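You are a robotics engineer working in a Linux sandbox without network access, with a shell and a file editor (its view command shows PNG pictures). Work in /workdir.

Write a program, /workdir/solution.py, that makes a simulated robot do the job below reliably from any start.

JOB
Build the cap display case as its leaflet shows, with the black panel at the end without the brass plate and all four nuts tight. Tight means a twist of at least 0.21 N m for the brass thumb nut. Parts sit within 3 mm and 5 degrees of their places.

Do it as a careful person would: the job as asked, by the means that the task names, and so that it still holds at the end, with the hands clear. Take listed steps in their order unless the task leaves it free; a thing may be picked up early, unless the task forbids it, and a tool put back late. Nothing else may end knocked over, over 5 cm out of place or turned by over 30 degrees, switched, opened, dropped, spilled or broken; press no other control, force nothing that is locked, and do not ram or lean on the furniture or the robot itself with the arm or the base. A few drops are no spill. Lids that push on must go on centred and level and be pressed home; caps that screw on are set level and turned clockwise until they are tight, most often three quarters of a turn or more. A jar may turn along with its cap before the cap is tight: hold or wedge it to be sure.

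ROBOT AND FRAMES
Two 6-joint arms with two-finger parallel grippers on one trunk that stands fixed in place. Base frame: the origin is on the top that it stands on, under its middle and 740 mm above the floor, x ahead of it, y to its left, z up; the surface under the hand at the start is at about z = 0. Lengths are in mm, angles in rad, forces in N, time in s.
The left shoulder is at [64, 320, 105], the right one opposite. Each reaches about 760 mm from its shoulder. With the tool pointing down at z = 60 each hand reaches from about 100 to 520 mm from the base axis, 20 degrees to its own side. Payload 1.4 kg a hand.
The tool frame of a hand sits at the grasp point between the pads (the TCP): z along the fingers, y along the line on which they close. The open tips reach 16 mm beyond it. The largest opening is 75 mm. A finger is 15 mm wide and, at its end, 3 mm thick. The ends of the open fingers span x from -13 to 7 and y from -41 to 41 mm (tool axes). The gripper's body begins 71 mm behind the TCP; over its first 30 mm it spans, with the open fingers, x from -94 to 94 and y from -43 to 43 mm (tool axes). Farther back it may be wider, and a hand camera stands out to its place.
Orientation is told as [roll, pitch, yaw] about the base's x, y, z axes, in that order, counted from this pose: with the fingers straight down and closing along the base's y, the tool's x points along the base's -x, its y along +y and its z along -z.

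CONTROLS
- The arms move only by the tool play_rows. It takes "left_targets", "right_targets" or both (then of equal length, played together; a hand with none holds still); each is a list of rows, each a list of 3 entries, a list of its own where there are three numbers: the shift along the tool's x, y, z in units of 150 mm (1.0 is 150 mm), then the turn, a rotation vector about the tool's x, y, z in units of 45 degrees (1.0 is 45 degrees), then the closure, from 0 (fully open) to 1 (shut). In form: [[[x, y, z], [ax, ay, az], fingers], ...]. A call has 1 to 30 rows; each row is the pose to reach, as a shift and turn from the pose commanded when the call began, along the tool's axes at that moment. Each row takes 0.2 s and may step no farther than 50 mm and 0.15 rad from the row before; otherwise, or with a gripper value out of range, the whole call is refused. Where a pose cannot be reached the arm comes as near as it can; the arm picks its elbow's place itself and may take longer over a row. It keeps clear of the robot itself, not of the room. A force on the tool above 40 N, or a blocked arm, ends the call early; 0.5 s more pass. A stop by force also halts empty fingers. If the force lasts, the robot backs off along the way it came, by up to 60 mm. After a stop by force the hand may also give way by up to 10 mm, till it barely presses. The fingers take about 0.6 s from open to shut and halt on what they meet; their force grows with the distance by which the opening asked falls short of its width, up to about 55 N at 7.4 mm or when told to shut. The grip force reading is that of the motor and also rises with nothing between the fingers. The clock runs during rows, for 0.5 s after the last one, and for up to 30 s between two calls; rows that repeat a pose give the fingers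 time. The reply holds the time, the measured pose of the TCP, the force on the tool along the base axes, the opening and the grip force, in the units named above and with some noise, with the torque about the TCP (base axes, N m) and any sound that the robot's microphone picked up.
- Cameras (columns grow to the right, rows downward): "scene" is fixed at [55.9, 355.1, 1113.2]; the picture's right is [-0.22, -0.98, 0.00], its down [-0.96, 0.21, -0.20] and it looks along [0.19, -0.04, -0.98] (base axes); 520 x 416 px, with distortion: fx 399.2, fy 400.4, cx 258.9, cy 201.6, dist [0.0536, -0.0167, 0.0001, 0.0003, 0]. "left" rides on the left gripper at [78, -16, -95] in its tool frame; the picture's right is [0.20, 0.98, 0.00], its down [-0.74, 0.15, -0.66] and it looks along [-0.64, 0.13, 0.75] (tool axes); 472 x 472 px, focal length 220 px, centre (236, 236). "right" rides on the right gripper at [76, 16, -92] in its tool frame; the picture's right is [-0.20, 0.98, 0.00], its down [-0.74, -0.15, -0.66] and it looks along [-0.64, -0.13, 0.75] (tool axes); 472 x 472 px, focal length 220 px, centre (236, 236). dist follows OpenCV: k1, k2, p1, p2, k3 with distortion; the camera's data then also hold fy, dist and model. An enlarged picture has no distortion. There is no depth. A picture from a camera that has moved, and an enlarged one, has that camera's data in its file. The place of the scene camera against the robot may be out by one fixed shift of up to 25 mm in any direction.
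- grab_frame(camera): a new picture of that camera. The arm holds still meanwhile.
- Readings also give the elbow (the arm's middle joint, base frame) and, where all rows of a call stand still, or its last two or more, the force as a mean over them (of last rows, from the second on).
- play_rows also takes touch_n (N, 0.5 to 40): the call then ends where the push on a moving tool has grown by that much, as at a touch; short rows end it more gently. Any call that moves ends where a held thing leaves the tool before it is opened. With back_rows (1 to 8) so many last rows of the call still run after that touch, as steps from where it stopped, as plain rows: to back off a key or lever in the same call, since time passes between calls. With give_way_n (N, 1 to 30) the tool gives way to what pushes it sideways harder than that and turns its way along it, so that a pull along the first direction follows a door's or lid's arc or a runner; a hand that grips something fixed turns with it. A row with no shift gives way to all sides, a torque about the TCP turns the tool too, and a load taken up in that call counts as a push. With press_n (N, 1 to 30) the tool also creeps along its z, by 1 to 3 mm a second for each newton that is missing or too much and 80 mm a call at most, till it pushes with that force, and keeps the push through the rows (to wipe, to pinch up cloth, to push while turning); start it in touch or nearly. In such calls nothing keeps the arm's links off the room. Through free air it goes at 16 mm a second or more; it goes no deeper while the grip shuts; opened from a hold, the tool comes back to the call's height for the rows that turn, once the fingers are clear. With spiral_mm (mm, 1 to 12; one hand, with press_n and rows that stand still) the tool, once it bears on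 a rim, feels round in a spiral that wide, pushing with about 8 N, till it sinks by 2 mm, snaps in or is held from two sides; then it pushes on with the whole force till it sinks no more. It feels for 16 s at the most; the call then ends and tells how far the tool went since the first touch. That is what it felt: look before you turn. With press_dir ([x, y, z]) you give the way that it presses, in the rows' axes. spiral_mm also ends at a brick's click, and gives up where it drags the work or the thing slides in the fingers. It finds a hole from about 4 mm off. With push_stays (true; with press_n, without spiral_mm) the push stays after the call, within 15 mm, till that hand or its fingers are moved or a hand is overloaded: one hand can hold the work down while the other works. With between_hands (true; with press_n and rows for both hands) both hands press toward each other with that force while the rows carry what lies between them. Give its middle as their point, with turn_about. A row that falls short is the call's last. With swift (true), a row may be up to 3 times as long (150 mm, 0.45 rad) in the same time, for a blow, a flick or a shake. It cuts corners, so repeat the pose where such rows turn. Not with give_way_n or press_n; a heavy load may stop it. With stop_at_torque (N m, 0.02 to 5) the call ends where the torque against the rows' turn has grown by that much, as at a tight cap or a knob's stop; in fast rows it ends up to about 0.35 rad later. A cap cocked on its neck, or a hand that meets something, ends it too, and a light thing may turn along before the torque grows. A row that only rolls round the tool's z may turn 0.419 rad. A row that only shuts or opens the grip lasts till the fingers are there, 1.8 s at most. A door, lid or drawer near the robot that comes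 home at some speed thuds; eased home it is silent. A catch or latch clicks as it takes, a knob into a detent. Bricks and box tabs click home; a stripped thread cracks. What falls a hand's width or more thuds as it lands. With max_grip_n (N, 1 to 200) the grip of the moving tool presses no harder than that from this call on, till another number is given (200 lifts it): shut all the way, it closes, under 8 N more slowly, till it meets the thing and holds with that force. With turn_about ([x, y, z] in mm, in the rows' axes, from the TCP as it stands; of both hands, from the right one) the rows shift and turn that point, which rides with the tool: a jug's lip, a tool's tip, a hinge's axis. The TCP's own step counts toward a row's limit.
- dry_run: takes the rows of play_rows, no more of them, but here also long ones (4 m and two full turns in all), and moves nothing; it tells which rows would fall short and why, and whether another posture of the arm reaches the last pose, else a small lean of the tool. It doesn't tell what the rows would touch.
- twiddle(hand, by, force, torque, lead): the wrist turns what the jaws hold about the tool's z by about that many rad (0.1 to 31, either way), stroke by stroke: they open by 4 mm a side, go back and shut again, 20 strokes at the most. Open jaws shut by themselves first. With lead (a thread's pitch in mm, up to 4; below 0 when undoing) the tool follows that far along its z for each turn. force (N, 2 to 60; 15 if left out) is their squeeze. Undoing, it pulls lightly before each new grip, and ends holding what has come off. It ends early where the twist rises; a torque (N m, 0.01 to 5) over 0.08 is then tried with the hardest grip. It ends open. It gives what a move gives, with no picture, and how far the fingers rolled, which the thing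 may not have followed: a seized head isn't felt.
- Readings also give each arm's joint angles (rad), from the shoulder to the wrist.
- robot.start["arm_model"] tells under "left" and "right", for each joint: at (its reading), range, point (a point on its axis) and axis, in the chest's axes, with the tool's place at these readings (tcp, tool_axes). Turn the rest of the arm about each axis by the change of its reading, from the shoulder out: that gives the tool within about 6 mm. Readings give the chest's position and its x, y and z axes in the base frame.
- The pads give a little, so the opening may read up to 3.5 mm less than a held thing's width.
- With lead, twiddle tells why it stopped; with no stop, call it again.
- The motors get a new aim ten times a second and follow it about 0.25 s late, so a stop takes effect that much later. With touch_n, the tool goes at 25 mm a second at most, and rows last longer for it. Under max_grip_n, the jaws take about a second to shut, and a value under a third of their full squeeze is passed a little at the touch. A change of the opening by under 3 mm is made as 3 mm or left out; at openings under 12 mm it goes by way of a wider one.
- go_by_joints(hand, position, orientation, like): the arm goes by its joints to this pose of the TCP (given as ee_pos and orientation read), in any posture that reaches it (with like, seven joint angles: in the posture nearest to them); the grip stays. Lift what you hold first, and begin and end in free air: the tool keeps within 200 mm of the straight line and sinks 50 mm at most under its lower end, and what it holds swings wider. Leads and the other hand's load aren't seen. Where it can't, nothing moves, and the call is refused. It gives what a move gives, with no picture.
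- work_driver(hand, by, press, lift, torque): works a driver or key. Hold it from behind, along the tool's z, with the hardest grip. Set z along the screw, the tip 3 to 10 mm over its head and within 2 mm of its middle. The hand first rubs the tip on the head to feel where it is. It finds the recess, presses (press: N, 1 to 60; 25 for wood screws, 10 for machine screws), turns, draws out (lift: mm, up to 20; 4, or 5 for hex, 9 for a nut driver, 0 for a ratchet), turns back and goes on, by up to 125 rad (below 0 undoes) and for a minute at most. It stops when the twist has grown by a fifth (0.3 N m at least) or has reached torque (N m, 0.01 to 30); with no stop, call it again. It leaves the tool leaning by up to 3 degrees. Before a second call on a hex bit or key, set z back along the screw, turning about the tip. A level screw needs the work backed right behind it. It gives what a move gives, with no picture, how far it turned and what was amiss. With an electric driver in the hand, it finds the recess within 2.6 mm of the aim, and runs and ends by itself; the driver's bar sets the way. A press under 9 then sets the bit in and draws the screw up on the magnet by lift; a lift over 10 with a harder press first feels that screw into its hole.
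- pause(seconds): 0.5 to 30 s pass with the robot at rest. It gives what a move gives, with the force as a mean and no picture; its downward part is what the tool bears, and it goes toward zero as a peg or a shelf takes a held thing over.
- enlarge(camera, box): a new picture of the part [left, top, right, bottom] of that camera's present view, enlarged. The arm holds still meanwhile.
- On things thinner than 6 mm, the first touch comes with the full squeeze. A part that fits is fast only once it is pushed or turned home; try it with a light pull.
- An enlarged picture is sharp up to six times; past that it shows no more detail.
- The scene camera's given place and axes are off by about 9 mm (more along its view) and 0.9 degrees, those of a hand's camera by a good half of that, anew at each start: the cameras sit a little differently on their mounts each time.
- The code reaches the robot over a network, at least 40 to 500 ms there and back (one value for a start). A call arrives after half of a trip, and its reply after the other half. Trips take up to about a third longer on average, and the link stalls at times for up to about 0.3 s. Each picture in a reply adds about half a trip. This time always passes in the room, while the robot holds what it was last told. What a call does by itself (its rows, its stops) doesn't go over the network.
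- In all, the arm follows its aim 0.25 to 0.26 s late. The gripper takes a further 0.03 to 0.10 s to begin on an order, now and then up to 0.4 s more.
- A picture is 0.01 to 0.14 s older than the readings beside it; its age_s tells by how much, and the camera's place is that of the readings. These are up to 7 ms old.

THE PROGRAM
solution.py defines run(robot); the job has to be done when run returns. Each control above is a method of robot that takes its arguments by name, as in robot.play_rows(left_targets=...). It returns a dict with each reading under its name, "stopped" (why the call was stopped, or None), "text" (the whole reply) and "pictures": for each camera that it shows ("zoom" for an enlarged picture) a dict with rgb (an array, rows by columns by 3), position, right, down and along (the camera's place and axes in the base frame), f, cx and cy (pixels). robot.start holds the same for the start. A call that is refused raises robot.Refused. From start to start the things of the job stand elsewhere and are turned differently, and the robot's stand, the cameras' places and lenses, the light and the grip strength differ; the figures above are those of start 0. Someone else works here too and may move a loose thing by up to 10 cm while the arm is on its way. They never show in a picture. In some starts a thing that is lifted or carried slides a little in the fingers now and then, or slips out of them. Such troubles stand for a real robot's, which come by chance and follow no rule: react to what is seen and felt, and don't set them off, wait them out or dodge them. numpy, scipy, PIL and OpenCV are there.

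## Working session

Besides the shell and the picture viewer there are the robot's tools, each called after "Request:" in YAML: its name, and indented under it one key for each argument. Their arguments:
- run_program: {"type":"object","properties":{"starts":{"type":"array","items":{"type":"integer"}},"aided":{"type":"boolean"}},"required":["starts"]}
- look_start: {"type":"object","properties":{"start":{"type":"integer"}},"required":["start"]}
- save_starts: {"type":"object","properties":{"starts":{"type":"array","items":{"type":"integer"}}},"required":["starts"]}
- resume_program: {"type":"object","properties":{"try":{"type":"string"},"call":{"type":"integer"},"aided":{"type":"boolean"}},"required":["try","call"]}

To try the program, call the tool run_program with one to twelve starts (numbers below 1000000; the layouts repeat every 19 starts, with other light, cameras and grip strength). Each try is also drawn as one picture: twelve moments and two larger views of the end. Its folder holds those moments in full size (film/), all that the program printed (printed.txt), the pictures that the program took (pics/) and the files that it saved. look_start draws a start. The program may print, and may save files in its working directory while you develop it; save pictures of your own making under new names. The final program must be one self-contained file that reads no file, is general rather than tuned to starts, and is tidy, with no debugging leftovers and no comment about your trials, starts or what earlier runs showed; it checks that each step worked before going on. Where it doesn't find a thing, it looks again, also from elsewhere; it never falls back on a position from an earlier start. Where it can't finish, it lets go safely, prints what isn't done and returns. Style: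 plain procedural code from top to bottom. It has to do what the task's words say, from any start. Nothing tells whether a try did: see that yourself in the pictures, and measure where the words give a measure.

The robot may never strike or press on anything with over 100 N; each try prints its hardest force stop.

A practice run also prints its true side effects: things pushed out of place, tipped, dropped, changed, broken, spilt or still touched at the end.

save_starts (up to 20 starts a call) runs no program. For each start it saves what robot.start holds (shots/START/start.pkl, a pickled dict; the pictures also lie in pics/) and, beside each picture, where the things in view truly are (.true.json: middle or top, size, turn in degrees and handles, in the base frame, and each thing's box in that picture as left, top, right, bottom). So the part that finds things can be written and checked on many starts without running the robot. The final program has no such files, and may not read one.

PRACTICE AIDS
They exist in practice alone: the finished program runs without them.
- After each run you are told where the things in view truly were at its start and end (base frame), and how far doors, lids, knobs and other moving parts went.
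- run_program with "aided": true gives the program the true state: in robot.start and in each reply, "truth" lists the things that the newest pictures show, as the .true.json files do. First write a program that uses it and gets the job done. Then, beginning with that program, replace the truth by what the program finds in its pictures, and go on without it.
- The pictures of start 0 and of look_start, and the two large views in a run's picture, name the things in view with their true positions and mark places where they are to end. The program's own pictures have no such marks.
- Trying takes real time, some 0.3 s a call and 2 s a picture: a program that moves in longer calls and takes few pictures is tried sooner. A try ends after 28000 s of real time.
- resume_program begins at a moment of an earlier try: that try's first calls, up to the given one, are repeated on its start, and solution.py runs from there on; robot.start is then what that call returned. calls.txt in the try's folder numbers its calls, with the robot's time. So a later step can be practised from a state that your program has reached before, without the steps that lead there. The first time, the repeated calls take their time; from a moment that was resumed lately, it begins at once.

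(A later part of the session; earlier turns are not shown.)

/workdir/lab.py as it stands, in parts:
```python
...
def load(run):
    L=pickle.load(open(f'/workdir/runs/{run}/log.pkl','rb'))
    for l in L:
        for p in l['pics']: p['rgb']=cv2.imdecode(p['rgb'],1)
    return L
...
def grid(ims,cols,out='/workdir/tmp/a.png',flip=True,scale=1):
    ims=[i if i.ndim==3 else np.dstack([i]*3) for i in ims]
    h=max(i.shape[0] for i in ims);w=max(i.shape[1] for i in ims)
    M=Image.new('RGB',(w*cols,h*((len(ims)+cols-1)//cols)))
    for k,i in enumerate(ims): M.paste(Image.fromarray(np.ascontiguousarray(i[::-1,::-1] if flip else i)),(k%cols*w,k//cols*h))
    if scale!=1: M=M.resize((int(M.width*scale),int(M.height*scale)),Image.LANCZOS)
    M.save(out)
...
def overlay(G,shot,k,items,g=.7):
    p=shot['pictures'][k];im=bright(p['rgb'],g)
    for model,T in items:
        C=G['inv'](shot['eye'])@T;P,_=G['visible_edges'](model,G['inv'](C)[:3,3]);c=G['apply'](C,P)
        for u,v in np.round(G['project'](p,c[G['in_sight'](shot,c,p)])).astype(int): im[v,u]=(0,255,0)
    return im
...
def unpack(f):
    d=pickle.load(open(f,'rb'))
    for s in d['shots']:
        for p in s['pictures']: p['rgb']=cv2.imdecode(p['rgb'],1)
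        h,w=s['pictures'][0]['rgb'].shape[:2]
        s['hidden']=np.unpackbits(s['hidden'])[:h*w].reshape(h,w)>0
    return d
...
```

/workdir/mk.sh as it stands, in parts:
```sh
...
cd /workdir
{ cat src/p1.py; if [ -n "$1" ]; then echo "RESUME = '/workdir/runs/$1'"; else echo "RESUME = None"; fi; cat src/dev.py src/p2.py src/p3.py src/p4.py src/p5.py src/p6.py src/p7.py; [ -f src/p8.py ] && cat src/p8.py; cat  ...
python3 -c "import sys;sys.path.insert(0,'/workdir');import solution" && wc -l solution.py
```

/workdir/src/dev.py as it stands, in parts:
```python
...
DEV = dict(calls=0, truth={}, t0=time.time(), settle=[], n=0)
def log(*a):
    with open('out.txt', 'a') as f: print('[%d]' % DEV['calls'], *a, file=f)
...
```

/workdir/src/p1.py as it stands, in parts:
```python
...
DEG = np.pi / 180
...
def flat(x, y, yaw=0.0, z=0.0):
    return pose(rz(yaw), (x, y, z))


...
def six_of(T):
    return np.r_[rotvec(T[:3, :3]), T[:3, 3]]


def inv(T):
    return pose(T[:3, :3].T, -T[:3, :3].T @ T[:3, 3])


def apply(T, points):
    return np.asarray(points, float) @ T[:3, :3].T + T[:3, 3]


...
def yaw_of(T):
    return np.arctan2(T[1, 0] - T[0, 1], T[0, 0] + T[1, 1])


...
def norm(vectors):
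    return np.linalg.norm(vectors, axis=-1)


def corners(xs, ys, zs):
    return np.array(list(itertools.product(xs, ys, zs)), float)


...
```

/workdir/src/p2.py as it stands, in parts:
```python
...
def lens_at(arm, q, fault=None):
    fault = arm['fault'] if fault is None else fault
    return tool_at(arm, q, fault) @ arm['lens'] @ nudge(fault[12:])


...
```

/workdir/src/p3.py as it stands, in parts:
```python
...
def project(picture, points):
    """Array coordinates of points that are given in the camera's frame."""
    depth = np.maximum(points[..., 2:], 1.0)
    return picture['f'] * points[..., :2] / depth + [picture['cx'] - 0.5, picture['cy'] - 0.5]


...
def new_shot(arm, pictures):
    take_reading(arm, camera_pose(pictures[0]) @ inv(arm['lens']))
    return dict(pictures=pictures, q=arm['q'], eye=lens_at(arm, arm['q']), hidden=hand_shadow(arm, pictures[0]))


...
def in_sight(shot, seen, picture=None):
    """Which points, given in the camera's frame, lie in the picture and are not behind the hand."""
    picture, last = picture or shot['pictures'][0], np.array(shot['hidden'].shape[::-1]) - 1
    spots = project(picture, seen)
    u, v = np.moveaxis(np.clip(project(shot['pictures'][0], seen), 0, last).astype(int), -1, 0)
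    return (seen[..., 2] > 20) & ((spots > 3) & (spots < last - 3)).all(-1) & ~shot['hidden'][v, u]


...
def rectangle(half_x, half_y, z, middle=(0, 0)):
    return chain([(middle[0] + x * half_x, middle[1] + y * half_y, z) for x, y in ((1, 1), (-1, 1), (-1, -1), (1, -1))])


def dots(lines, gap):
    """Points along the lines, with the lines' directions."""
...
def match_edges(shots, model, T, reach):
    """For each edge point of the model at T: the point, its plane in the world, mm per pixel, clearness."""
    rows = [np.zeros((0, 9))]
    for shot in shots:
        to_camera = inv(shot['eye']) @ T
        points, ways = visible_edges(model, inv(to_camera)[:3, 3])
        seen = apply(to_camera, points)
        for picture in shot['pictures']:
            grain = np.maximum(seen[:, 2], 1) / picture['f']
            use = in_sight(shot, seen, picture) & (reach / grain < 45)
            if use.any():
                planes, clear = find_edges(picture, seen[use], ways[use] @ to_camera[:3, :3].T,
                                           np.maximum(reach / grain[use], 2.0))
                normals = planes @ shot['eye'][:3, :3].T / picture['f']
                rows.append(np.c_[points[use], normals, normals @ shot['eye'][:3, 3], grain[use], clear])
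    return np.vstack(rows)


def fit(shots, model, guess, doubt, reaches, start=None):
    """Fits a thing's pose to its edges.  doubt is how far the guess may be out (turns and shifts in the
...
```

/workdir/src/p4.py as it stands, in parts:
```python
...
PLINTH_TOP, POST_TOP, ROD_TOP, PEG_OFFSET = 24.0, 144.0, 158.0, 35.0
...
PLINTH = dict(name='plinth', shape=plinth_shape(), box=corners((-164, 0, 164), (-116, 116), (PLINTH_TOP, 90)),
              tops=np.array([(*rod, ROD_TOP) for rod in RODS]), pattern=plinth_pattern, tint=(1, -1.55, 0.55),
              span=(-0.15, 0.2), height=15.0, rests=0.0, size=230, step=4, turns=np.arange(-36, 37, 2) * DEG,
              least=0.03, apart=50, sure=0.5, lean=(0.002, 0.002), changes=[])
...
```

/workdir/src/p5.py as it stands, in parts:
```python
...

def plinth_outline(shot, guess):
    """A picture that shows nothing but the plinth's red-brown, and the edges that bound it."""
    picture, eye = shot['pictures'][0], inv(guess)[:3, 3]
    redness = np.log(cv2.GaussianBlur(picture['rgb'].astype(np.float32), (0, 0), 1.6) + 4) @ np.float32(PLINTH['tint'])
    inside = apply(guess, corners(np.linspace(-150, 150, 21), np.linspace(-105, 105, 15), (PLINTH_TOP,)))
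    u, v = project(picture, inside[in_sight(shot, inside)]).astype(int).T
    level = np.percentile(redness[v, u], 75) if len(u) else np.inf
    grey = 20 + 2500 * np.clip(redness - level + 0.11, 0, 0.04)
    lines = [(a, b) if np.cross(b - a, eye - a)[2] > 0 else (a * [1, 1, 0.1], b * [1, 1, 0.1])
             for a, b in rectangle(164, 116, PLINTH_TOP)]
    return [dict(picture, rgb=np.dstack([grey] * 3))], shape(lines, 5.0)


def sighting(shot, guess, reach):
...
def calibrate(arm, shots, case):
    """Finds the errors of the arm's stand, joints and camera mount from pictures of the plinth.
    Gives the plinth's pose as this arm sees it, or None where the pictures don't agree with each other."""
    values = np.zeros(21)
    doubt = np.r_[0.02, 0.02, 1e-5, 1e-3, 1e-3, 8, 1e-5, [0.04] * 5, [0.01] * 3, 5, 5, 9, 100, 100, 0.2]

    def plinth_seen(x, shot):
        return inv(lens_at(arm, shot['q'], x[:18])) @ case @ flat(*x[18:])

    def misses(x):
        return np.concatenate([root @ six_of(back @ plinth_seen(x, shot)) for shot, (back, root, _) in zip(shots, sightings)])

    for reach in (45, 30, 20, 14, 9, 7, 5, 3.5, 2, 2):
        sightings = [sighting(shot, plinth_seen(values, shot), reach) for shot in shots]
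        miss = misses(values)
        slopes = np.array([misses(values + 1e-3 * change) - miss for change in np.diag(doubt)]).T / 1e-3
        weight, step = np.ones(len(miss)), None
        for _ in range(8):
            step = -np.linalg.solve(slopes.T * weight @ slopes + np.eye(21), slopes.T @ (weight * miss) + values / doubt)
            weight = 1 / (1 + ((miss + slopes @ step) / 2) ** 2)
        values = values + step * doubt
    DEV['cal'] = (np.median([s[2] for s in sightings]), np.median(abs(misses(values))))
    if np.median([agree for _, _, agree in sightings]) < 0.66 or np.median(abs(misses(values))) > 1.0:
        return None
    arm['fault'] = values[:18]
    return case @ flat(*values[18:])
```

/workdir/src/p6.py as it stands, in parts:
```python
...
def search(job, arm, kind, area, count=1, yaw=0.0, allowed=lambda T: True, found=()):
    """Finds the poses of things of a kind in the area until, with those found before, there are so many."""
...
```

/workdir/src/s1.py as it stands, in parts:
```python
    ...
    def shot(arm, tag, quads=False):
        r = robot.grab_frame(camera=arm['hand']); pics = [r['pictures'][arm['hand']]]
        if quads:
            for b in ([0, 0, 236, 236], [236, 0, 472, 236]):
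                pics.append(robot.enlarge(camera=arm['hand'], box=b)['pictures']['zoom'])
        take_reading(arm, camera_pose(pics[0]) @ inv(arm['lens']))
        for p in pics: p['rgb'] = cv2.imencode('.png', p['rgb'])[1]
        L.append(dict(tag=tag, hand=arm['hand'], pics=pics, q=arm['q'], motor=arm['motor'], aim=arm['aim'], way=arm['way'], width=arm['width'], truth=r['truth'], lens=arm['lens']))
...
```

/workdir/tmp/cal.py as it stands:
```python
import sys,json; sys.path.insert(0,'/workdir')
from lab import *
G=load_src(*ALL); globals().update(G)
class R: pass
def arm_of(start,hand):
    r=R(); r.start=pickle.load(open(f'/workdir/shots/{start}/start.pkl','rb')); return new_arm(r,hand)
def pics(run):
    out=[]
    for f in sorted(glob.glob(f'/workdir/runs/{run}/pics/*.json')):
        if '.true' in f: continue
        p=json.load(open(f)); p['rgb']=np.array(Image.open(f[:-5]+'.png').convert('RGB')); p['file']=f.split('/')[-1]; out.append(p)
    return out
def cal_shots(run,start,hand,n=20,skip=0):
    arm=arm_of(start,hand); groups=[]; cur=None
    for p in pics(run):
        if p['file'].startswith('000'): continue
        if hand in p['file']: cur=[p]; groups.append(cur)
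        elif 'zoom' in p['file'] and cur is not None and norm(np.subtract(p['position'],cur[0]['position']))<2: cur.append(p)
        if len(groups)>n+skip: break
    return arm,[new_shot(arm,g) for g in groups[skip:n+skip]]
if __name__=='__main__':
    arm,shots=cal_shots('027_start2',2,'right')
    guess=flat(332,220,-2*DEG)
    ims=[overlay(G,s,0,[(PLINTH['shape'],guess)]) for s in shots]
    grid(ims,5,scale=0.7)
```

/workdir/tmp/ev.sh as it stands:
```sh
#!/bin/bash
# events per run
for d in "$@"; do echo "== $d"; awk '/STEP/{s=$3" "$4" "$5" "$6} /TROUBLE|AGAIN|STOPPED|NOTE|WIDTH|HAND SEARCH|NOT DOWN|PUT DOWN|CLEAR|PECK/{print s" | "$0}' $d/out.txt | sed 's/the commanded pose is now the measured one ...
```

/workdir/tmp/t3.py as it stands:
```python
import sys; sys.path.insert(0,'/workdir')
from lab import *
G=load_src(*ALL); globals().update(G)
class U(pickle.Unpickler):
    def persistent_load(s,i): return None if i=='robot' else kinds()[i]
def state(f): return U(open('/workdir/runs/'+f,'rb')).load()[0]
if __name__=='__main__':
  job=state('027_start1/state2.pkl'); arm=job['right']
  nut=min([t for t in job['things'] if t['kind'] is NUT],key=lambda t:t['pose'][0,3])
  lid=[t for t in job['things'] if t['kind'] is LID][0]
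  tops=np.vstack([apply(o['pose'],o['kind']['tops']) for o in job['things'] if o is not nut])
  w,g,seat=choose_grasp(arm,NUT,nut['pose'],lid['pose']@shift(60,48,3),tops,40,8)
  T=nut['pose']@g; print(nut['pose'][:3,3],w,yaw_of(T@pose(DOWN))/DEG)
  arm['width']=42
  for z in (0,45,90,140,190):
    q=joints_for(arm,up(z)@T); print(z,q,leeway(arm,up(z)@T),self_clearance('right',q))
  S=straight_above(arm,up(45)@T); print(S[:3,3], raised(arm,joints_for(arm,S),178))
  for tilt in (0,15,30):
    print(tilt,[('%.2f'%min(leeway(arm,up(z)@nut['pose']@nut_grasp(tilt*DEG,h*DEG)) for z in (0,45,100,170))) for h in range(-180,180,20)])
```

View /workdir/tmp/a.png

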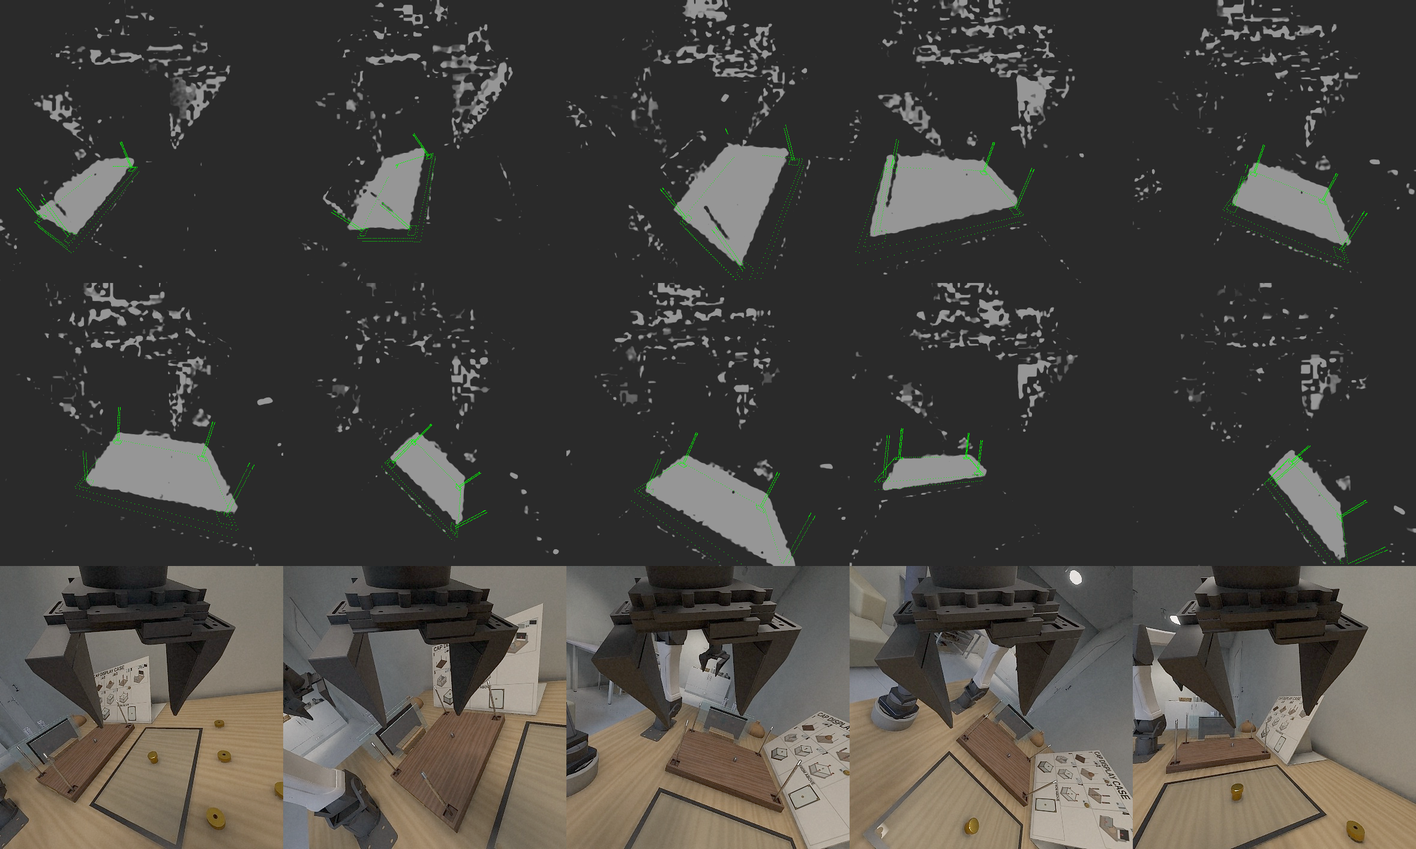

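```bash
cd /workdir; head -12 runs/027_start9/out.txt | cut -c1-220; ls runs/027_start9 | head -20
```

```text
[0] STEP 0 finding the plinth
[87] cal left [0.85 0.68] [376. 224.] 2.0 [316.12 211.76   0.35] [ 0.   -0.02 -0.    0.    0.   -2.86]
[93] plate 0.359775086238658 1.0
[96] scene plinth [368.7 225.1   8.6] d [0.6 0.  0.8] [52.7 13.1  8.6] yaw 1.2 lean [ 0.  -0.6] agree 0.81 err[-53. -13.]
[179] cal right [0.29 0.92] [320. 212.] 0.0 None [0. 0. 0. 0. 0. 0.]
[179] HAND SEARCH plinth 8
[276] cal right [0.9  0.68] [344. 248.] 2.0 [315.58 215.73   0.66] [-0.   -0.02  0.    0.    0.   -6.35]
[276] CHECKPOINT 1 real 242 s
[276] STEP 1 finding the parts
[295] locate post [337.9 560.1 139.6] d [ 0.2 -0.1 -4.9] [ 3.9  1.9 -0.4] yaw -12.4 lean [-0.1 -0.1] agree 0.80 err[ 1. -1.]
[304] locate post [273.5 573.  141.8] d [0.1 0.3 3.1] [1.7 2.3 1.8] yaw -11.9 lean [ 0.2 -0.1] agree 0.83 err[4. 0.]
[314] locate post [349.6 622.3 141.2] d [-0.1  0.3 -4.1] [3.2 1.5 1.2] yaw -11.6 lean [0.3 0.1] agree 0.83 err[4. 0.]
calls.txt
film
film.png
k0007_over_plinth.pkl
k0093_plate.pkl
k0096_scene_plinth.pkl
k0097_over_plinth.pkl
k0179_cal_right.pkl
k0283_over_post.pkl
k0295_locate_post.pkl
k0304_locate_post.pkl
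k0314_locate_post.pkl
k0324_locate_post.pkl
k0327_over_cap.pkl
k0336_locate_cap.pkl
k0343_over_long.pkl
k0355_locate_long.pkl
k0367_locate_long.pkl
k0372_over_short.pkl
k0385_locate_short.pkl
```

```bash
cd /workdir; cat > tmp/cal3.py <<'E'
import sys; sys.path.insert(0,'/workdir/tmp')
from cal import *
arm=arm_of(9,'right'); shots=unpack('runs/027_start9/k0179_cal_right.pkl')['shots']
ims=[]
for s in shots[::2]:
    g=inv(lens_at(arm,s['q']))@flat(320,212,0)
    print(abs(lens_at(arm,s['q'])-s['eye']).max(),end=' ')
    pictures,model=plinth_outline(s,g)
    view=dict(s,eye=np.eye(4),pictures=pictures)
    T,a,_=fit([view],model,g,[0.1]*3+[30]*3,(45,27))
    print('%.2f'%a, six_of(inv(g)@T))
    ims.append(overlay(G,dict(view,pictures=[dict(pictures[0],rgb=pictures[0]['rgb'].astype('uint8'))]),0,[(model,T)]))
grid(ims,5,scale=0.6)
E
python3 tmp/cal3.py
```

```text
0.0 0.33 [ 0.03 -0.03  0.04 23.61 17.87 28.58]
0.0 0.37 [  0.03  -0.08  -0.03  32.57 -11.15  16.3 ]
0.0 0.29 [  0.    -0.02   0.01  17.98 -17.26  18.38]
0.0 0.28 [  0.12   0.06   0.05   6.   -22.07  28.8 ]
0.0 0.25 [  0.16   0.05   0.06   9.7  -14.17  32.86]
0.0 0.53 [ 0.06 -0.03  0.03  7.01 32.51 18.31]
0.0 0.32 [  0.15   0.05   0.05  -6.14 -10.06  31.01]
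0.0 0.15 [ 0.17 -0.02  0.04  8.89 -6.03 23.82]
0.0 0.72 [-0.   -0.06  0.03 18.48 12.66  1.13]
0.0 0.27 [  0.16   0.09   0.07 -21.71  -8.94  24.46]
```

```bash
cd /workdir; cat > tmp/cal4.py <<'E'
import sys; sys.path.insert(0,'/workdir/tmp')
from cal import *
import t3,os
def allshots(run,hand,arm):
    groups=[]; cur=None
    for f in sorted(glob.glob(f'/workdir/runs/{run}/pics/*.json'))[:700]:
        if '.true' in f or '/000' in f: continue
        p=json.load(open(f)); p['file']=f
        name=f.split('/')[-1]
        if hand in name: cur=[p]; groups.append(cur)
        elif 'zoom' in name and cur is not None and norm(np.subtract(p['position'],cur[0]['position']))<2: cur.append(p)
        if len(groups)>20: break
    for g in groups[:20]:
        for p in g: p['rgb']=np.array(Image.open(p['file'][:-5]+'.png').convert('RGB'))
    return [new_shot(arm,g) for g in groups[:20]]
if __name__=='__main__':
 for st in (1,3,4,5,6,7,8,9,10,11,12):
  if not os.path.exists(f'runs/027_start{st}/state1.pkl'): continue
  job=t3.state(f'027_start{st}/state1.pkl'); case=job['case']['pose']
  for hand in 'left','right':
    arm=job[hand]; arm['width']=75
    shots=allshots(f'027_start{st}',hand,arm)
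    res=[]
    for s in shots:
        p=s['pictures'][0]
        red=np.log(cv2.GaussianBlur(p['rgb'].astype(np.float32),(0,0),1.6)+4)@np.float32(PLINTH['tint'])
        C=inv(s['eye'])@case; eye=inv(C)[:3,3]
        def val(P):
            c=apply(C,P); c=c[in_sight(s,c)]
            if not len(c): return np.nan
            u,v=project(p,c).astype(int).T; return np.median(red[v,u])
        top=corners(np.linspace(-150,150,21),np.linspace(-105,105,15),(24,))
        front=[(a,b) for a,b in rectangle(164,116,12) if np.cross(b-a,eye-a)[2]<0]
        side=dots(front,5)[0]
        out=dots([(a,b) for a,b in rectangle(194,146,0) if np.cross(b-a,eye-a)[2]<0],5)[0]
        res.append((val(top),val(side),val(out)))
    res=np.array(res); print(st,hand,'top',np.nanpercentile(res[:,0],[0,50,100]),'top-side',np.nanpercentile(res[:,0]-res[:,1],[10,50,90]),'top-table',np.nanpercentile(res[:,0]-res[:,2],[10,50,90]))
E
python3 tmp/cal4.py 2>&1 | grep -v Warn
```

```text
1 left top [0.09 0.15 0.18] top-side [0.05 0.09 0.11] top-table [0.12 0.14 0.14]
1 right top [-0.04  0.17  0.18] top-side [-0.07 -0.01  0.06] top-table [-0.13  0.13  0.14]
3 left top [0.14 0.17 0.18] top-side [0.05 0.09 0.12] top-table [0.13 0.13 0.14]
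3 right top [-0.01  0.2   0.21] top-side [-0.06  0.01  0.08] top-table [-0.11  0.12  0.14]
5 left top [0.11 0.14 0.15] top-side [0.03 0.04 0.09] top-table [0.1  0.11 0.11]
5 right top [-0.02  0.09  0.19] top-side [-0.08 -0.    0.07] top-table [-0.09 -0.03  0.15]
6 left top [0.14 0.16 0.17] top-side [0.03 0.07 0.08] top-table [0.13 0.13 0.14]
6 right top [-0.04  0.18  0.18] top-side [-0.06  0.01  0.06] top-table [-0.07  0.14  0.15]
7 left top [0.15 0.18 0.18] top-side [0.05 0.09 0.1 ] top-table [0.11 0.13 0.14]
7 right top [-0.04  0.07  0.2 ] top-side [-0.07 -0.01  0.06] top-table [-0.08 -0.04  0.16]
8 left top [0.17 0.21 0.22] top-side [0.03 0.07 0.11] top-table [0.12 0.13 0.15]
8 right top [0.14 0.14 0.15] top-side [-0.    0.04  0.07] top-table [0.13 0.14 0.14]
9 left top [0.12 0.14 0.15] top-side [0.05 0.09 0.1 ] top-table [0.12 0.13 0.18]
9 right top [0.17 0.17 0.18] top-side [-0.    0.01  0.08] top-table [0.14 0.14 0.15]
10 left top [0.15 0.19 0.19] top-side [0.04 0.07 0.09] top-table [0.12 0.13 0.15]
10 right top [0.07 0.21 0.21] top-side [-0.    0.02  0.09] top-table [-0.11  0.14  0.16]
11 left top [0.16 0.17 0.18] top-side [0.04 0.07 0.09] top-table [0.12 0.14 0.16]
11 right top [-0.03  0.07  0.17] top-side [-0.08 -0.    0.04] top-table [-0.08  0.01  0.14]
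12 left top [0.13 0.16 0.16] top-side [0.06 0.09 0.11] top-table [0.13 0.15 0.15]
12 right top [-0.09  0.14  0.14] top-side [-0.08  0.04  0.08] top-table [-0.09  0.14  0.15]
```

View /workdir/tmp/a.png

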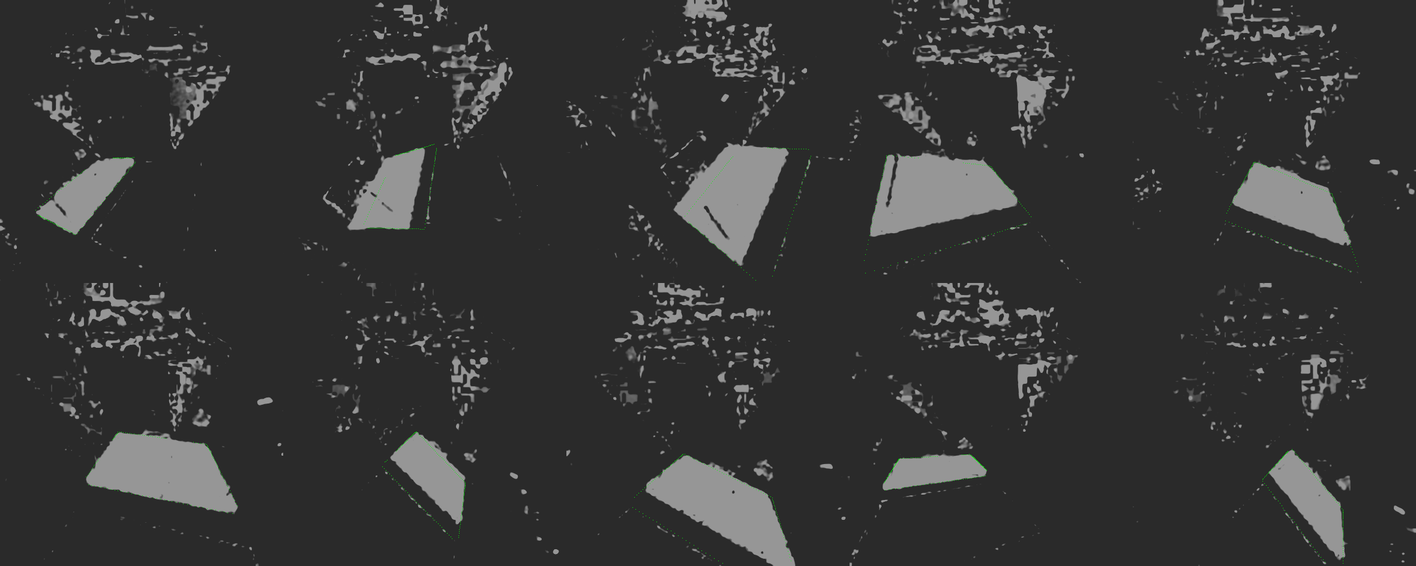

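```bash
cd /workdir; python3 - <<'E'
p='src/p5.py'; s=open(p).read()
a=s.index('def plinth_outline'); b=s.index('    lines = [(a, b) if')
s=s[:a]+'''def plinth_outline(shot, guess):
    """A picture that shows nothing but the plinth's red-brown patch, and the edges that bound it."""
    picture, eye = shot['pictures'][0], inv(guess)[:3, 3]
    redness = np.log(cv2.GaussianBlur(picture['rgb'].astype(np.float32), (0, 0), 1.6) + 4) @ np.float32(PLINTH['tint'])
    inside = apply(guess, corners(np.linspace(-150, 150, 21), np.linspace(-105, 105, 15), (PLINTH_TOP,)))
    u, v = project(picture, inside[in_sight(shot, inside)]).astype(int).T
    grey = np.full(redness.shape, 20.0)
    if len(u):
        red = redness > np.percentile(redness[v, u], 75) - 0.095
        patches = ndimage.label(ndimage.binary_opening(red & ~shot['hidden'], np.ones((5, 5))))[0]
        chosen = 1 + np.bincount(patches[v, u], minlength=2)[1:].argmax()
        grey += 100 * ndimage.binary_fill_holes(patches == chosen)
'''+s[b:]
open(p,'w').write(s)
E
cat > tmp/cal5.py <<'E'
import sys; sys.path.insert(0,'/workdir/tmp')
from cal import *
import re,os
def groups_of(run):
    out=[];cur=None
    for f in sorted(glob.glob(f'/workdir/runs/{run}/pics/*.json'))[:900]:
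        if '.true' in f or '/000' in f: continue
        p=json.load(open(f)); p['file']=f; name=f.split('/')[-1]
        if 'left' in name or 'right' in name: cur=['left' if 'left' in name else 'right',p]; out.append(cur)
        elif 'zoom' in name and cur is not None and norm(np.subtract(p['position'],cur[1]['position']))<2: cur.append(p)
    return out
def shots_of(run,hand,arm):
    gs=[g[1:] for g in groups_of(run) if g[0]==hand and len(g)>2][:20]
    for g in gs:
        for p in g: p['rgb']=np.array(Image.open(p['file'][:-5]+'.png').convert('RGB'))
    return [new_shot(arm,g) for g in gs]
if __name__=='__main__':
  for st in map(int,sys.argv[1:]):
    run=f'027_start{st}'; txt=open(f'runs/{run}/out.txt').read()
    for hand in 'left','right':
        m=re.search(r'cal %s (\[.*?\]) \[(.*?)\] (\S+) (.*)'%hand,txt)
        if not m: continue
        arm=arm_of(st,hand); shots=shots_of(run,hand,arm)
        x,y=map(float,m[2].split())
        for dx,dy,dyaw in (0,0,0),(35,-30,4),(-35,30,-4):
            arm['fault']=np.zeros(18)
            c=calibrate(arm,shots,flat(x+dx,y+dy,(float(m[3])+dyaw)*DEG))
            print(st,hand,len(shots),'was',m[1],'now',np.array(DEV['cal']),None if c is None else np.r_[c[:2,3],yaw_of(c)/DEG],flush=True)
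E
(python3 tmp/cal5.py 1 2 3 4 5 6 > tmp/c1.txt 2>&1 &) ; timeout 560 python3 tmp/cal5.py 9 7 8 10 11 12 > tmp/c2.txt 2>&1; cat tmp/c1.txt tmp/c2.txt
```

```text
1 left 20 was [0.91 0.67] now [0.91 0.63] [335.97 209.05   0.3 ]
1 left 20 was [0.91 0.67] now [0.91 0.63] [335.97 209.05   0.3 ]
1 left 20 was [0.91 0.67] now [0.9  0.63] [335.97 209.05   0.3 ]
1 right 20 was [0.81 0.67] now [0.53 0.78] None
1 right 20 was [0.81 0.67] now [0.21 1.04] None
1 right 20 was [0.81 0.67] now [0.47 0.95] None
2 left 20 was [0.86 0.54] now [0.86 0.51] [332.08 220.08  -2.18]
2 left 20 was [0.86 0.54] now [0.86 0.51] [332.09 220.08  -2.18]
2 left 20 was [0.86 0.54] now [0.86 0.51] [332.08 220.08  -2.18]
3 left 20 was [0.86 0.49] now [0.87 0.44] [335.67 220.66   2.1 ]
3 left 20 was [0.86 0.49] now [0.22 0.94] None
3 left 20 was [0.86 0.49] now [0.87 0.44] [335.67 220.66   2.1 ]
3 right 20 was [0.87 0.77] now [0.34 1.14] None
3 right 20 was [0.87 0.77] now [0.33 0.84] None
3 right 20 was [0.87 0.77] now [0.31 1.  ] None
4 left 20 was [0.9  0.87] now [0.88 0.78] [328.71 266.88  -2.43]
4 left 20 was [0.9  0.87] now [0.32 1.45] None
4 left 20 was [0.9  0.87] now [0.88 0.82] [328.78 266.88  -2.43]
5 left 20 was [0.85 0.62] now [0.85 0.48] [309.23 208.37  -3.27]
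5 left 20 was [0.85 0.62] now [0.85 0.49] [309.23 208.37  -3.26]
5 left 20 was [0.85 0.62] now [0.85 0.48] [309.23 208.37  -3.27]
5 right 20 was [0.91 0.57] now [0.24 0.91] None
5 right 20 was [0.91 0.57] now [0.25 1.05] None
5 right 20 was [0.91 0.57] now [0.26 1.13] None
6 left 20 was [0.88 0.6 ] now [0.88 0.47] [344.21 203.34  -0.95]
6 left 20 was [0.88 0.6 ] now [0.56 1.1 ] None
6 left 20 was [0.88 0.6 ] now [0.88 0.47] [344.21 203.34  -0.95]
6 right 20 was [0.86 0.56] now [0.72 0.77] [345.17 204.16  -1.12]
6 right 20 was [0.86 0.56] now [0.22 0.88] None
6 right 20 was [0.86 0.56] now [0.66 0.86] None
9 left 20 was [0.85 0.68] now [0.85 0.5 ] [316.02 211.99   0.34]
9 left 20 was [0.85 0.68] now [0.85 0.5 ] [316.02 211.99   0.34]
9 left 20 was [0.85 0.68] now [0.85 0.5 ] [316.02 211.99   0.34]
9 right 20 was [0.29 0.92] now [0.9  0.62] [316.8  214.85   0.58]
9 right 20 was [0.29 0.92] now [0.9  0.63] [316.78 214.86   0.58]
9 right 20 was [0.29 0.92] now [0.9  0.63] [316.82 214.87   0.58]
7 left 20 was [0.88 0.68] now [0.88 0.64] [344.33 204.09  -0.63]
7 left 20 was [0.88 0.68] now [0.2  0.97] None
7 left 20 was [0.88 0.68] now [0.88 0.65] [344.33 204.08  -0.63]
7 right 20 was [0.88 0.65] now [0.14 0.96] None
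7 right 20 was [0.88 0.65] now [0.16 0.98] None
7 right 20 was [0.88 0.65] now [0.14 0.93] None
8 left 20 was [0.88 0.51] now [0.89 0.54] [333.01 258.07   0.05]
8 left 20 was [0.88 0.51] now [0.89 0.53] [333.01 258.07   0.05]
8 left 20 was [0.88 0.51] now [0.89 0.54] [333.01 258.06   0.04]
8 right 20 was [0.85 0.78] now [0.85 0.46] [340.67 260.21   0.39]
8 right 20 was [0.85 0.78] now [0.85 0.47] [340.67 260.2    0.39]
8 right 20 was [0.85 0.78] now [0.85 0.47] [340.67 260.21   0.38]
10 left 20 was [0.89 0.84] now [0.89 0.83] [353.69 212.63   1.09]
10 left 20 was [0.89 0.84] now [0.89 0.83] [353.7  212.64   1.09]
10 left 20 was [0.89 0.84] now [0.89 0.86] [353.68 212.63   1.09]
10 right 12 was [0.82 0.73] now [0.43 1.09] None
10 right 12 was [0.82 0.73] now [0.16 0.74] None
10 right 12 was [0.82 0.73] now [0.4  0.96] None
11 left 20 was [0.9  0.59] now [0.9 0.5] [332.22 159.78  -2.28]
11 left 20 was [0.9  0.59] now [0.9 0.5] [332.22 159.78  -2.28]
11 left 20 was [0.9  0.59] now [0.9 0.5] [332.22 159.78  -2.28]
11 right 20 was [0.88 0.65] now [0.14 0.67] None
11 right 20 was [0.88 0.65] now [0.2  0.84] None
11 right 20 was [0.88 0.65] now [0.14 0.77] None
12 left 20 was [0.91 0.44] now [0.91 0.5 ] [346.57 215.19  -0.9 ]
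12 left 20 was [0.91 0.44] now [0.91 0.49] [346.54 215.17  -0.9 ]
12 left 20 was [0.91 0.44] now [0.91 0.5 ] [346.56 215.18  -0.9 ]
12 right 20 was [0.88 0.49] now [0.68 0.62] [346.46 207.77  -1.91]
12 right 20 was [0.88 0.49] now [0.34 0.49] None
12 right 20 was [0.88 0.49] now [0.43 0.63] None
```

```bash
cd /workdir; ls runs/027_start1/pics | grep png | tr '\n' ' ' | cut -c1-3000; echo; ls runs/027_start7/pics | grep png | wc -l
```

```text
000_left.png 000_right.png 000_scene.png 009_zoom.png 012_left.png 013_zoom.png 014_zoom.png 016_left.png 017_zoom.png 018_zoom.png 021_left.png 022_zoom.png 023_zoom.png 026_left.png 027_zoom.png 028_zoom.png 030_left.png 031_zoom.png 032_zoom.png 035_left.png 036_zoom.png 037_zoom.png 040_left.png 041_zoom.png 042_zoom.png 044_left.png 046_zoom.png 047_zoom.png 050_left.png 051_zoom.png 052_zoom.png 056_left.png 057_zoom.png 058_zoom.png 061_left.png 062_zoom.png 063_zoom.png 065_left.png 066_zoom.png 068_zoom.png 070_left.png 071_zoom.png 072_zoom.png 075_left.png 076_zoom.png 077_zoom.png 079_left.png 080_zoom.png 082_zoom.png 084_left.png 085_zoom.png 086_zoom.png 089_left.png 091_zoom.png 092_zoom.png 094_left.png 095_zoom.png 096_zoom.png 099_left.png 100_zoom.png 1010_left.png 1011_zoom.png 1012_zoom.png 1014_left.png 1015_zoom.png 1016_zoom.png 1018_left.png 1019_zoom.png 101_zoom.png 1020_zoom.png 1024_left.png 1025_zoom.png 1026_zoom.png 1043_left.png 1044_zoom.png 1045_zoom.png 1047_left.png 1048_zoom.png 1049_zoom.png 1051_left.png 1052_zoom.png 1053_zoom.png 1058_left.png 1059_zoom.png 105_left.png 1069_left.png 106_zoom.png 1070_zoom.png 1071_zoom.png 107_zoom.png 1092_left.png 1093_zoom.png 1099_left.png 1100_zoom.png 110_left.png 1110_left.png 1111_zoom.png 1112_zoom.png 112_left.png 1130_left.png 1131_zoom.png 1138_left.png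 1139_zoom.png 1149_left.png 114_left.png 1150_zoom.png 1151_zoom.png 1175_left.png 1176_zoom.png 117_zoom.png 1182_left.png 1183_zoom.png 118_zoom.png 1193_left.png 1194_zoom.png 1195_zoom.png 120_right.png 122_zoom.png 123_zoom.png 1256_left.png 1257_zoom.png 1258_zoom.png 125_right.png 126_zoom.png 127_zoom.png 130_right.png 1316_left.png 1317_zoom.png 131_zoom.png 1322_left.png 1323_zoom.png 132_zoom.png 1334_left.png 1335_zoom.png 1336_zoom.png 134_right.png 135_zoom.png 1360_left.png 1361_zoom.png 1367_left.png 1368_zoom.png 1369_zoom.png 136_zoom.png 1379_left.png 1380_zoom.png 1381_zoom.png 1382_zoom.png 1383_zoom.png 1384_right.png 1385_zoom.png 1386_zoom.png 1387_zoom.png 1388_zoom.png 138_right.png 139_zoom.png 1407_left.png 1408_zoom.png 1409_zoom.png 1414_left.png 1415_zoom.png 1416_zoom.png 141_zoom.png 1426_left.png 1427_zoom.png 1428_zoom.png 1429_zoom.png 1430_right.png 1431_zoom.png 1432_zoom.png 1433_zoom.png 1434_zoom.png 143_right.png 144_zoom.png 1457_left.png 1458_zoom.png 1459_zoom.png 145_zoom.png 1464_left.png 1465_zoom.png 1466_zoom.png 1475_left.png 1476_zoom.png 1477_zoom.png 1478_right.png 1479_zoom.png 1480_zoom.png 1481_zoom.png 1482_zoom.png 148_right.png 149_zoom.png 1506_left.png 1507_zoom.png 1508_zoom.png 150_zoom.png 1513_left.png 1514_zoom.png 1515_zoom.png 1524_left.png 1525_zoom.png 1526_zoom.png 1527_zoom.png 1528_right.png 1529_zoom.png 152_right.png 1530_zoom.png 1531_zoom.png 1532_zoom.png 153_zoom.png 1548_left.png 1549_zoom.png 154_zoom.png 1550_zoom.png 1556_right.png 1557_zoom.png 1558_zoom.png 1567_right.png 1568_zoom.png 1569_zoom.png 156_right.png 1570_zoom.p

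602
```

```bash
cd /workdir; python3 - <<'E'
p='src/p3.py'; s=open(p).read()
s=s.replace("use = in_sight(shot, seen, picture) & (reach / grain < 45)","use = in_sight(shot, seen, picture) & (reach / grain < (90 if picture is shot['pictures'][0] else 45))")
open(p,'w').write(s)
p='src/p5.py'; s=open(p).read()
s=s.replace("for reach in (45, 30, 20,","for reach in (80, 60, 45, 30, 20,")
open(p,'w').write(s)
p='tmp/cal5.py'; s=open(p).read()
s=s.replace("sorted(glob.glob(f'/workdir/runs/{run}/pics/*.json'))[:900]","sorted(glob.glob(f'/workdir/runs/{run}/pics/*.json'),key=lambda f:int(f.split('/')[-1].split('_')[0]))[:600]")
open(p,'w').write(s)
E
(python3 tmp/cal5.py 1 2 3 4 5 6 > tmp/c1.txt 2>&1 &) ; timeout 560 python3 tmp/cal5.py 9 7 8 10 11 12 > tmp/c2.txt 2>&1; cat tmp/c1.txt tmp/c2.txt | awk '{k=$1" "$2; if(k!=p) printf "\n%s",$0; else printf " | %s %s %s",$8,$9,$10; p=k}'
```

```text
1 left 20 was [0.91 0.67] now [0.91 0.64] [335.71 209.2    0.31] | [0.91 0.64] [335.71 | [0.91 0.64] [335.71
1 right 20 was [0.81 0.67] now [0.82 0.65] [330.94 211.54   0.64] | [0.82 0.66] [330.93 | [0.82 0.65] [330.93
2 left 20 was [0.86 0.54] now [0.86 0.52] [332.08 220.08  -2.18] | [0.86 0.51] [332.08 | [0.86 0.51] [332.08
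3 left 20 was [0.86 0.49] now [0.87 0.43] [335.67 220.66   2.1 ] | [0.87 0.44] [335.67 | [0.87 0.44] [335.67
3 right 20 was [0.87 0.77] now [0.86 0.56] [312.03 222.98   2.38] | [0.86 0.55] [312.04 | [0.86 0.56] [312.04
4 left 20 was [0.9  0.87] now [0.88 0.78] [328.67 266.94  -2.44] | [0.88 0.77] [328.7 | [0.89 0.82] [328.79
5 left 20 was [0.85 0.62] now [0.86 0.56] [309.28 208.55  -3.24] | [0.86 0.55] [309.28 | [0.86 0.55] [309.28
5 right 20 was [0.91 0.57] now [0.91 0.53] [309.83 215.33  -2.8 ] | [0.9 0.53] [309.83 | [0.9 0.53] [309.86
6 left 20 was [0.88 0.6 ] now [0.88 0.47] [344.21 203.35  -0.95] | now [0.88 0.47] | now [0.88 0.47]
6 right 20 was [0.86 0.56] now [0.86 0.53] [345.24 202.18  -1.19] | [0.86 0.53] [345.25 | [0.86 0.53] [345.26
9 left 20 was [0.85 0.68] now [0.85 0.5 ] [316.02 211.99   0.34] | [0.85 0.5 ] | [0.85 0.5 ]
9 right 20 was [0.29 0.92] now [0.9  0.46] [317.23 215.32   0.59] | [0.9 0.46] [317.23 | [0.9 0.47] [317.23
7 left 20 was [0.88 0.68] now [0.88 0.63] [344.33 204.09  -0.63] | [0.88 0.63] [344.34 | [0.88 0.64] [344.34
7 right 20 was [0.88 0.65] now [0.88 0.63] [330.75 185.17  -2.36] | [0.88 0.62] [330.76 | [0.88 0.63] [330.75
8 left 20 was [0.88 0.51] now [0.89 0.54] [333.01 258.07   0.05] | [0.89 0.54] [333.01 | [0.89 0.53] [333.01
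8 right 20 was [0.85 0.78] now [0.86 0.55] [340.41 260.35   0.33] | [0.86 0.56] [340.4 | [0.86 0.54] [340.39
10 left 20 was [0.89 0.84] now [0.89 0.84] [353.69 212.63   1.09] | [0.89 0.87] [353.72 | [0.89 0.85] [353.69
10 right 20 was [0.82 0.73] now [0.81 0.66] [352.09 209.14   0.72] | [0.81 0.65] [352.07 | [0.81 0.65] [352.08
11 left 20 was [0.9  0.59] now [0.9 0.5] [332.22 159.78  -2.28] | [0.9 0.5] [332.22 | [0.9 0.5] [332.22
11 right 20 was [0.88 0.65] now [0.88 0.44] [331.57 160.41  -2.41] | [0.88 0.43] [331.57 | [0.88 0.43] [331.57
12 left 20 was [0.91 0.44] now [0.91 0.48] [346.53 215.06  -0.95] | [0.91 0.48] [346.53 | [0.91 0.48] [346.53
12 right 20 was [0.88 0.49] now [0.88 0.45] [346.37 207.25  -1.87] | [0.88 0.45] [346.37 | [0.88 0.45] [346.37
```

```bash
cd /workdir; tmp/ev.sh runs/027_start8 runs/027_start9 runs/027_start7 | head -70; grep -n -A14 "STEP 7" runs/027_start8/out.txt | cut -c1-200
```

```text
== runs/027_start8
2 gathering the nuts | [429] STOPPED play_rows stopped in row 5 (right hand): the held thing left the tool; 
2 gathering the nuts | [429] NOTE heard thud
2 gathering the nuts | [430] AGAIN the arm was stopped in row 5 (right hand): the held thing left the tool; 
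2 gathering the nuts | [430] TROUBLE the arm was stopped in row 5 (right hand): the held thing left the tool; 
7 a post  | [790] STOPPED play_rows stopped in row 19 (left hand): the held thing left the tool; 
7 a post  | [790] NOTE heard thud
7 a post  | [791] AGAIN the arm was stopped in row 19 (left hand): the held thing left the tool; 
7 a post  | [791] TROUBLE the arm was stopped in row 19 (left hand): the held thing left the tool; 
7 a post  | [892] HAND SEARCH post 8
7 a post  | [966] HAND SEARCH post 14
7 a post  | [1043] TROUBLE the post is not to be seen
7 a post  | [1140] HAND SEARCH post 8
7 a post  | [1207] HAND SEARCH post 14
7 a post  | [1284] TROUBLE the post is not to be seen
7 a post  | [1379] HAND SEARCH post 8
7 a post  | [1453] HAND SEARCH post 14
7 a post  | [1529] TROUBLE the post is not to be seen
== runs/027_start9
0 finding the plinth | [179] HAND SEARCH plinth 8
7 a post  | [811] PECK (-0.3, 0, 0)
9 a post  | [924] PECK (-0.3, 0, 0)
9 a post  | [932] PECK (-1.8, 0, 0)
9 a post  | [950] PECK (1.2, 0, 0)
9 a post  | [968] PECK (-0.6, 1.2, 0)
9 a post  | [986] PECK (-0.6, -1.2, 0)
9 a post  | [986] AGAIN it does not go on
9 a post  | [1003] PECK (-0.3, 0, 0)
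9 a post  | [1016] PECK (-1.8, 0, 0)
9 a post  | [1035] PECK (1.2, 0, 0)
9 a post  | [1052] PECK (-0.6, 1.2, 0)
9 a post  | [1071] PECK (-0.6, -1.2, 0)
9 a post  | [1071] AGAIN it does not go on
9 a post  | [1094] PECK (-0.3, 0, 0)
9 a post  | [1113] PECK (-1.8, 0, 0)
9 a post  | [1131] PECK (1.2, 0, 0)
9 a post  | [1169] TROUBLE the post does not sit in its place
9 a post  | [1260] HAND SEARCH post 8
9 a post  | [1325] HAND SEARCH post 14
9 a post  | [1402] TROUBLE the post is not to be seen
9 a post  | [1479] HAND SEARCH post 8
9 a post  | [1544] HAND SEARCH post 14
9 a post  | [1620] TROUBLE the post is not to be seen
9 a post  | [1699] HAND SEARCH post 8
9 a post  | [1763] HAND SEARCH post 14
9 a post  | [1821] TROUBLE the post is not to be seen
== runs/027_start7
4 setting the plinth | [616] NOTE left hand out of reach, approached as far as the arm can row 14 (row 14: joint 4 at its end (1 is at the shoulder); short by 5.0 mm and 
4 setting the plinth | [618] NOTE left hand out of reach, approached as far as the arm can row 2 (row 2: joint 4 at its end (1 is at the shoulder); short by 4.0 mm and 0.
14 the lid  | [1109] PECK (-0.3, 0, 0)
14 the lid  | [1117] PECK (-1.8, 0, 0)
14 the lid  | [1125] PECK (1.2, 0, 0)
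14 the lid  | [1140] PECK (-0.6, 1.2, 0)
14 the lid  | [1158] PECK (-0.6, -1.2, 0)
14 the lid  | [1158] AGAIN it does not go on
14 the lid  | [1175] PECK (-0.3, 0, 0)
14 the lid  | [1189] PECK (-1.8, 0, 0)
14 the lid  | [1199] PECK (1.2, 0, 0)
14 the lid  | [1218] PECK (-0.6, 1.2, 0)
14 the lid  | [1237] PECK (-0.6, -1.2, 0)
14 the lid  | [1237] AGAIN it does not go on
15 a nut  | [1320] PECK (-0.3, 0, 0)
15 a nut  | [1332] PECK (-1.8, 0, 0)
15 a nut  | [1340] PECK (1.2, 0, 0)
15 a nut  | [1354] PECK (-0.6, 1.2, 0)
15 a nut  | [1361] PECK (-0.6, -1.2, 0)
15 a nut  | [1361] AGAIN it does not go on
15 a nut  | [1378] PECK (-0.3, 0, 0)
15 a nut  | [1397] PECK (-1.8, 0, 0)
15 a nut  | [1405] PECK (1.2, 0, 0)
125:[777] STEP 7 a post
126-[777] grasp post 0.04 tilt 54
127-[784] hover post [200.5 683.2 139.4] d [0.  0.  0.6] [-0.9  1.2 -0. ] yaw -0.6 lean [-0.1 -0.2] agree 0.65 err[4. 1.]
128-[787] gripped 21.6 [-0.06 -0.11  0.04  0.06  0.16  0.07]
129-[788] lifted [-0.27 -0.73 -3.09] [ 0.2  0.3 -2.6] 21.6
130-[790] STOPPED play_rows stopped in row 19 (left hand): the held thing left the tool; the commanded pose is now the measured one
131-[790] NOTE heard thud
132-[791] AGAIN the arm was stopped in row 19 (left hand): the held thing left the tool; the commanded pose is now the measured one
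133-[791] TROUBLE the arm was stopped in row 19 (left hand): the held thing left the tool; the commanded pose is now the measured one
134-[807] locate plinth [302.3  96.6   1.4] d [-0.1  0.   0.1] [0.4 0.6 1.4] yaw 12.2 lean [0.  0.1] agree 0.63 err[-2. -1.]
135-[816] locate post [136.7 619.1 140. ] d [-0.2 -0.2 -0.7] [-0.8 -0.   0.7] yaw -0.7 lean [-0.2  0. ] agree 0.80 err[3. 2.]
136-[825] locate post [200.5 685.9 139.1] d [-0.6 -0.3 -2.6] [ 0.   2.8 -0.3] yaw -3.2 lean [-0.4  0.4] agree 0.17 err[-60.  -0.]
137-[835] locate post [137.8 682.9 139.5] d [ 0.1 -0.4 -0.4] [ 0.5 -0.8 -0.3] yaw 0.0 lean [ 0.  -0.2] agree 0.91 err[3. 2.]
138-[852] locate post [261.7 614.2 139.9] d [-0.  -0.4 -2. ] [-1.   1.6 -0.1] yaw -9.5 lean [-0.4  0.1] agree 0.35 err[8. 6.]
139-[862] locate post [ 36.3 447.5 140.1] d [ 0.  -0.   0.3] [ 0.1 -0.   0.1] yaw 37.8 lean [ 0. -0.] agree 0.03 err[103. 174.]
```

```bash
cd /workdir; grep -n -i -E "left|slip|thud|fell" runs/027_start8/calls.txt | tail -5 | cut -c1-250; head -3 runs/027_start8/calls.txt; cat runs/027_start8/printed.txt | tail -20 | cut -c1-300
```

```text
1 2.2 s play_rows
2 3.0 s go_by_joints
3 8.3 s play_rows
Not done: a post, a post, a post, the short panel, the black panel, a long panel, a long panel, the lid, a nut, a nut, a nut, a nut, as the post is not to be seen.
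calls 1530 real 1175
```

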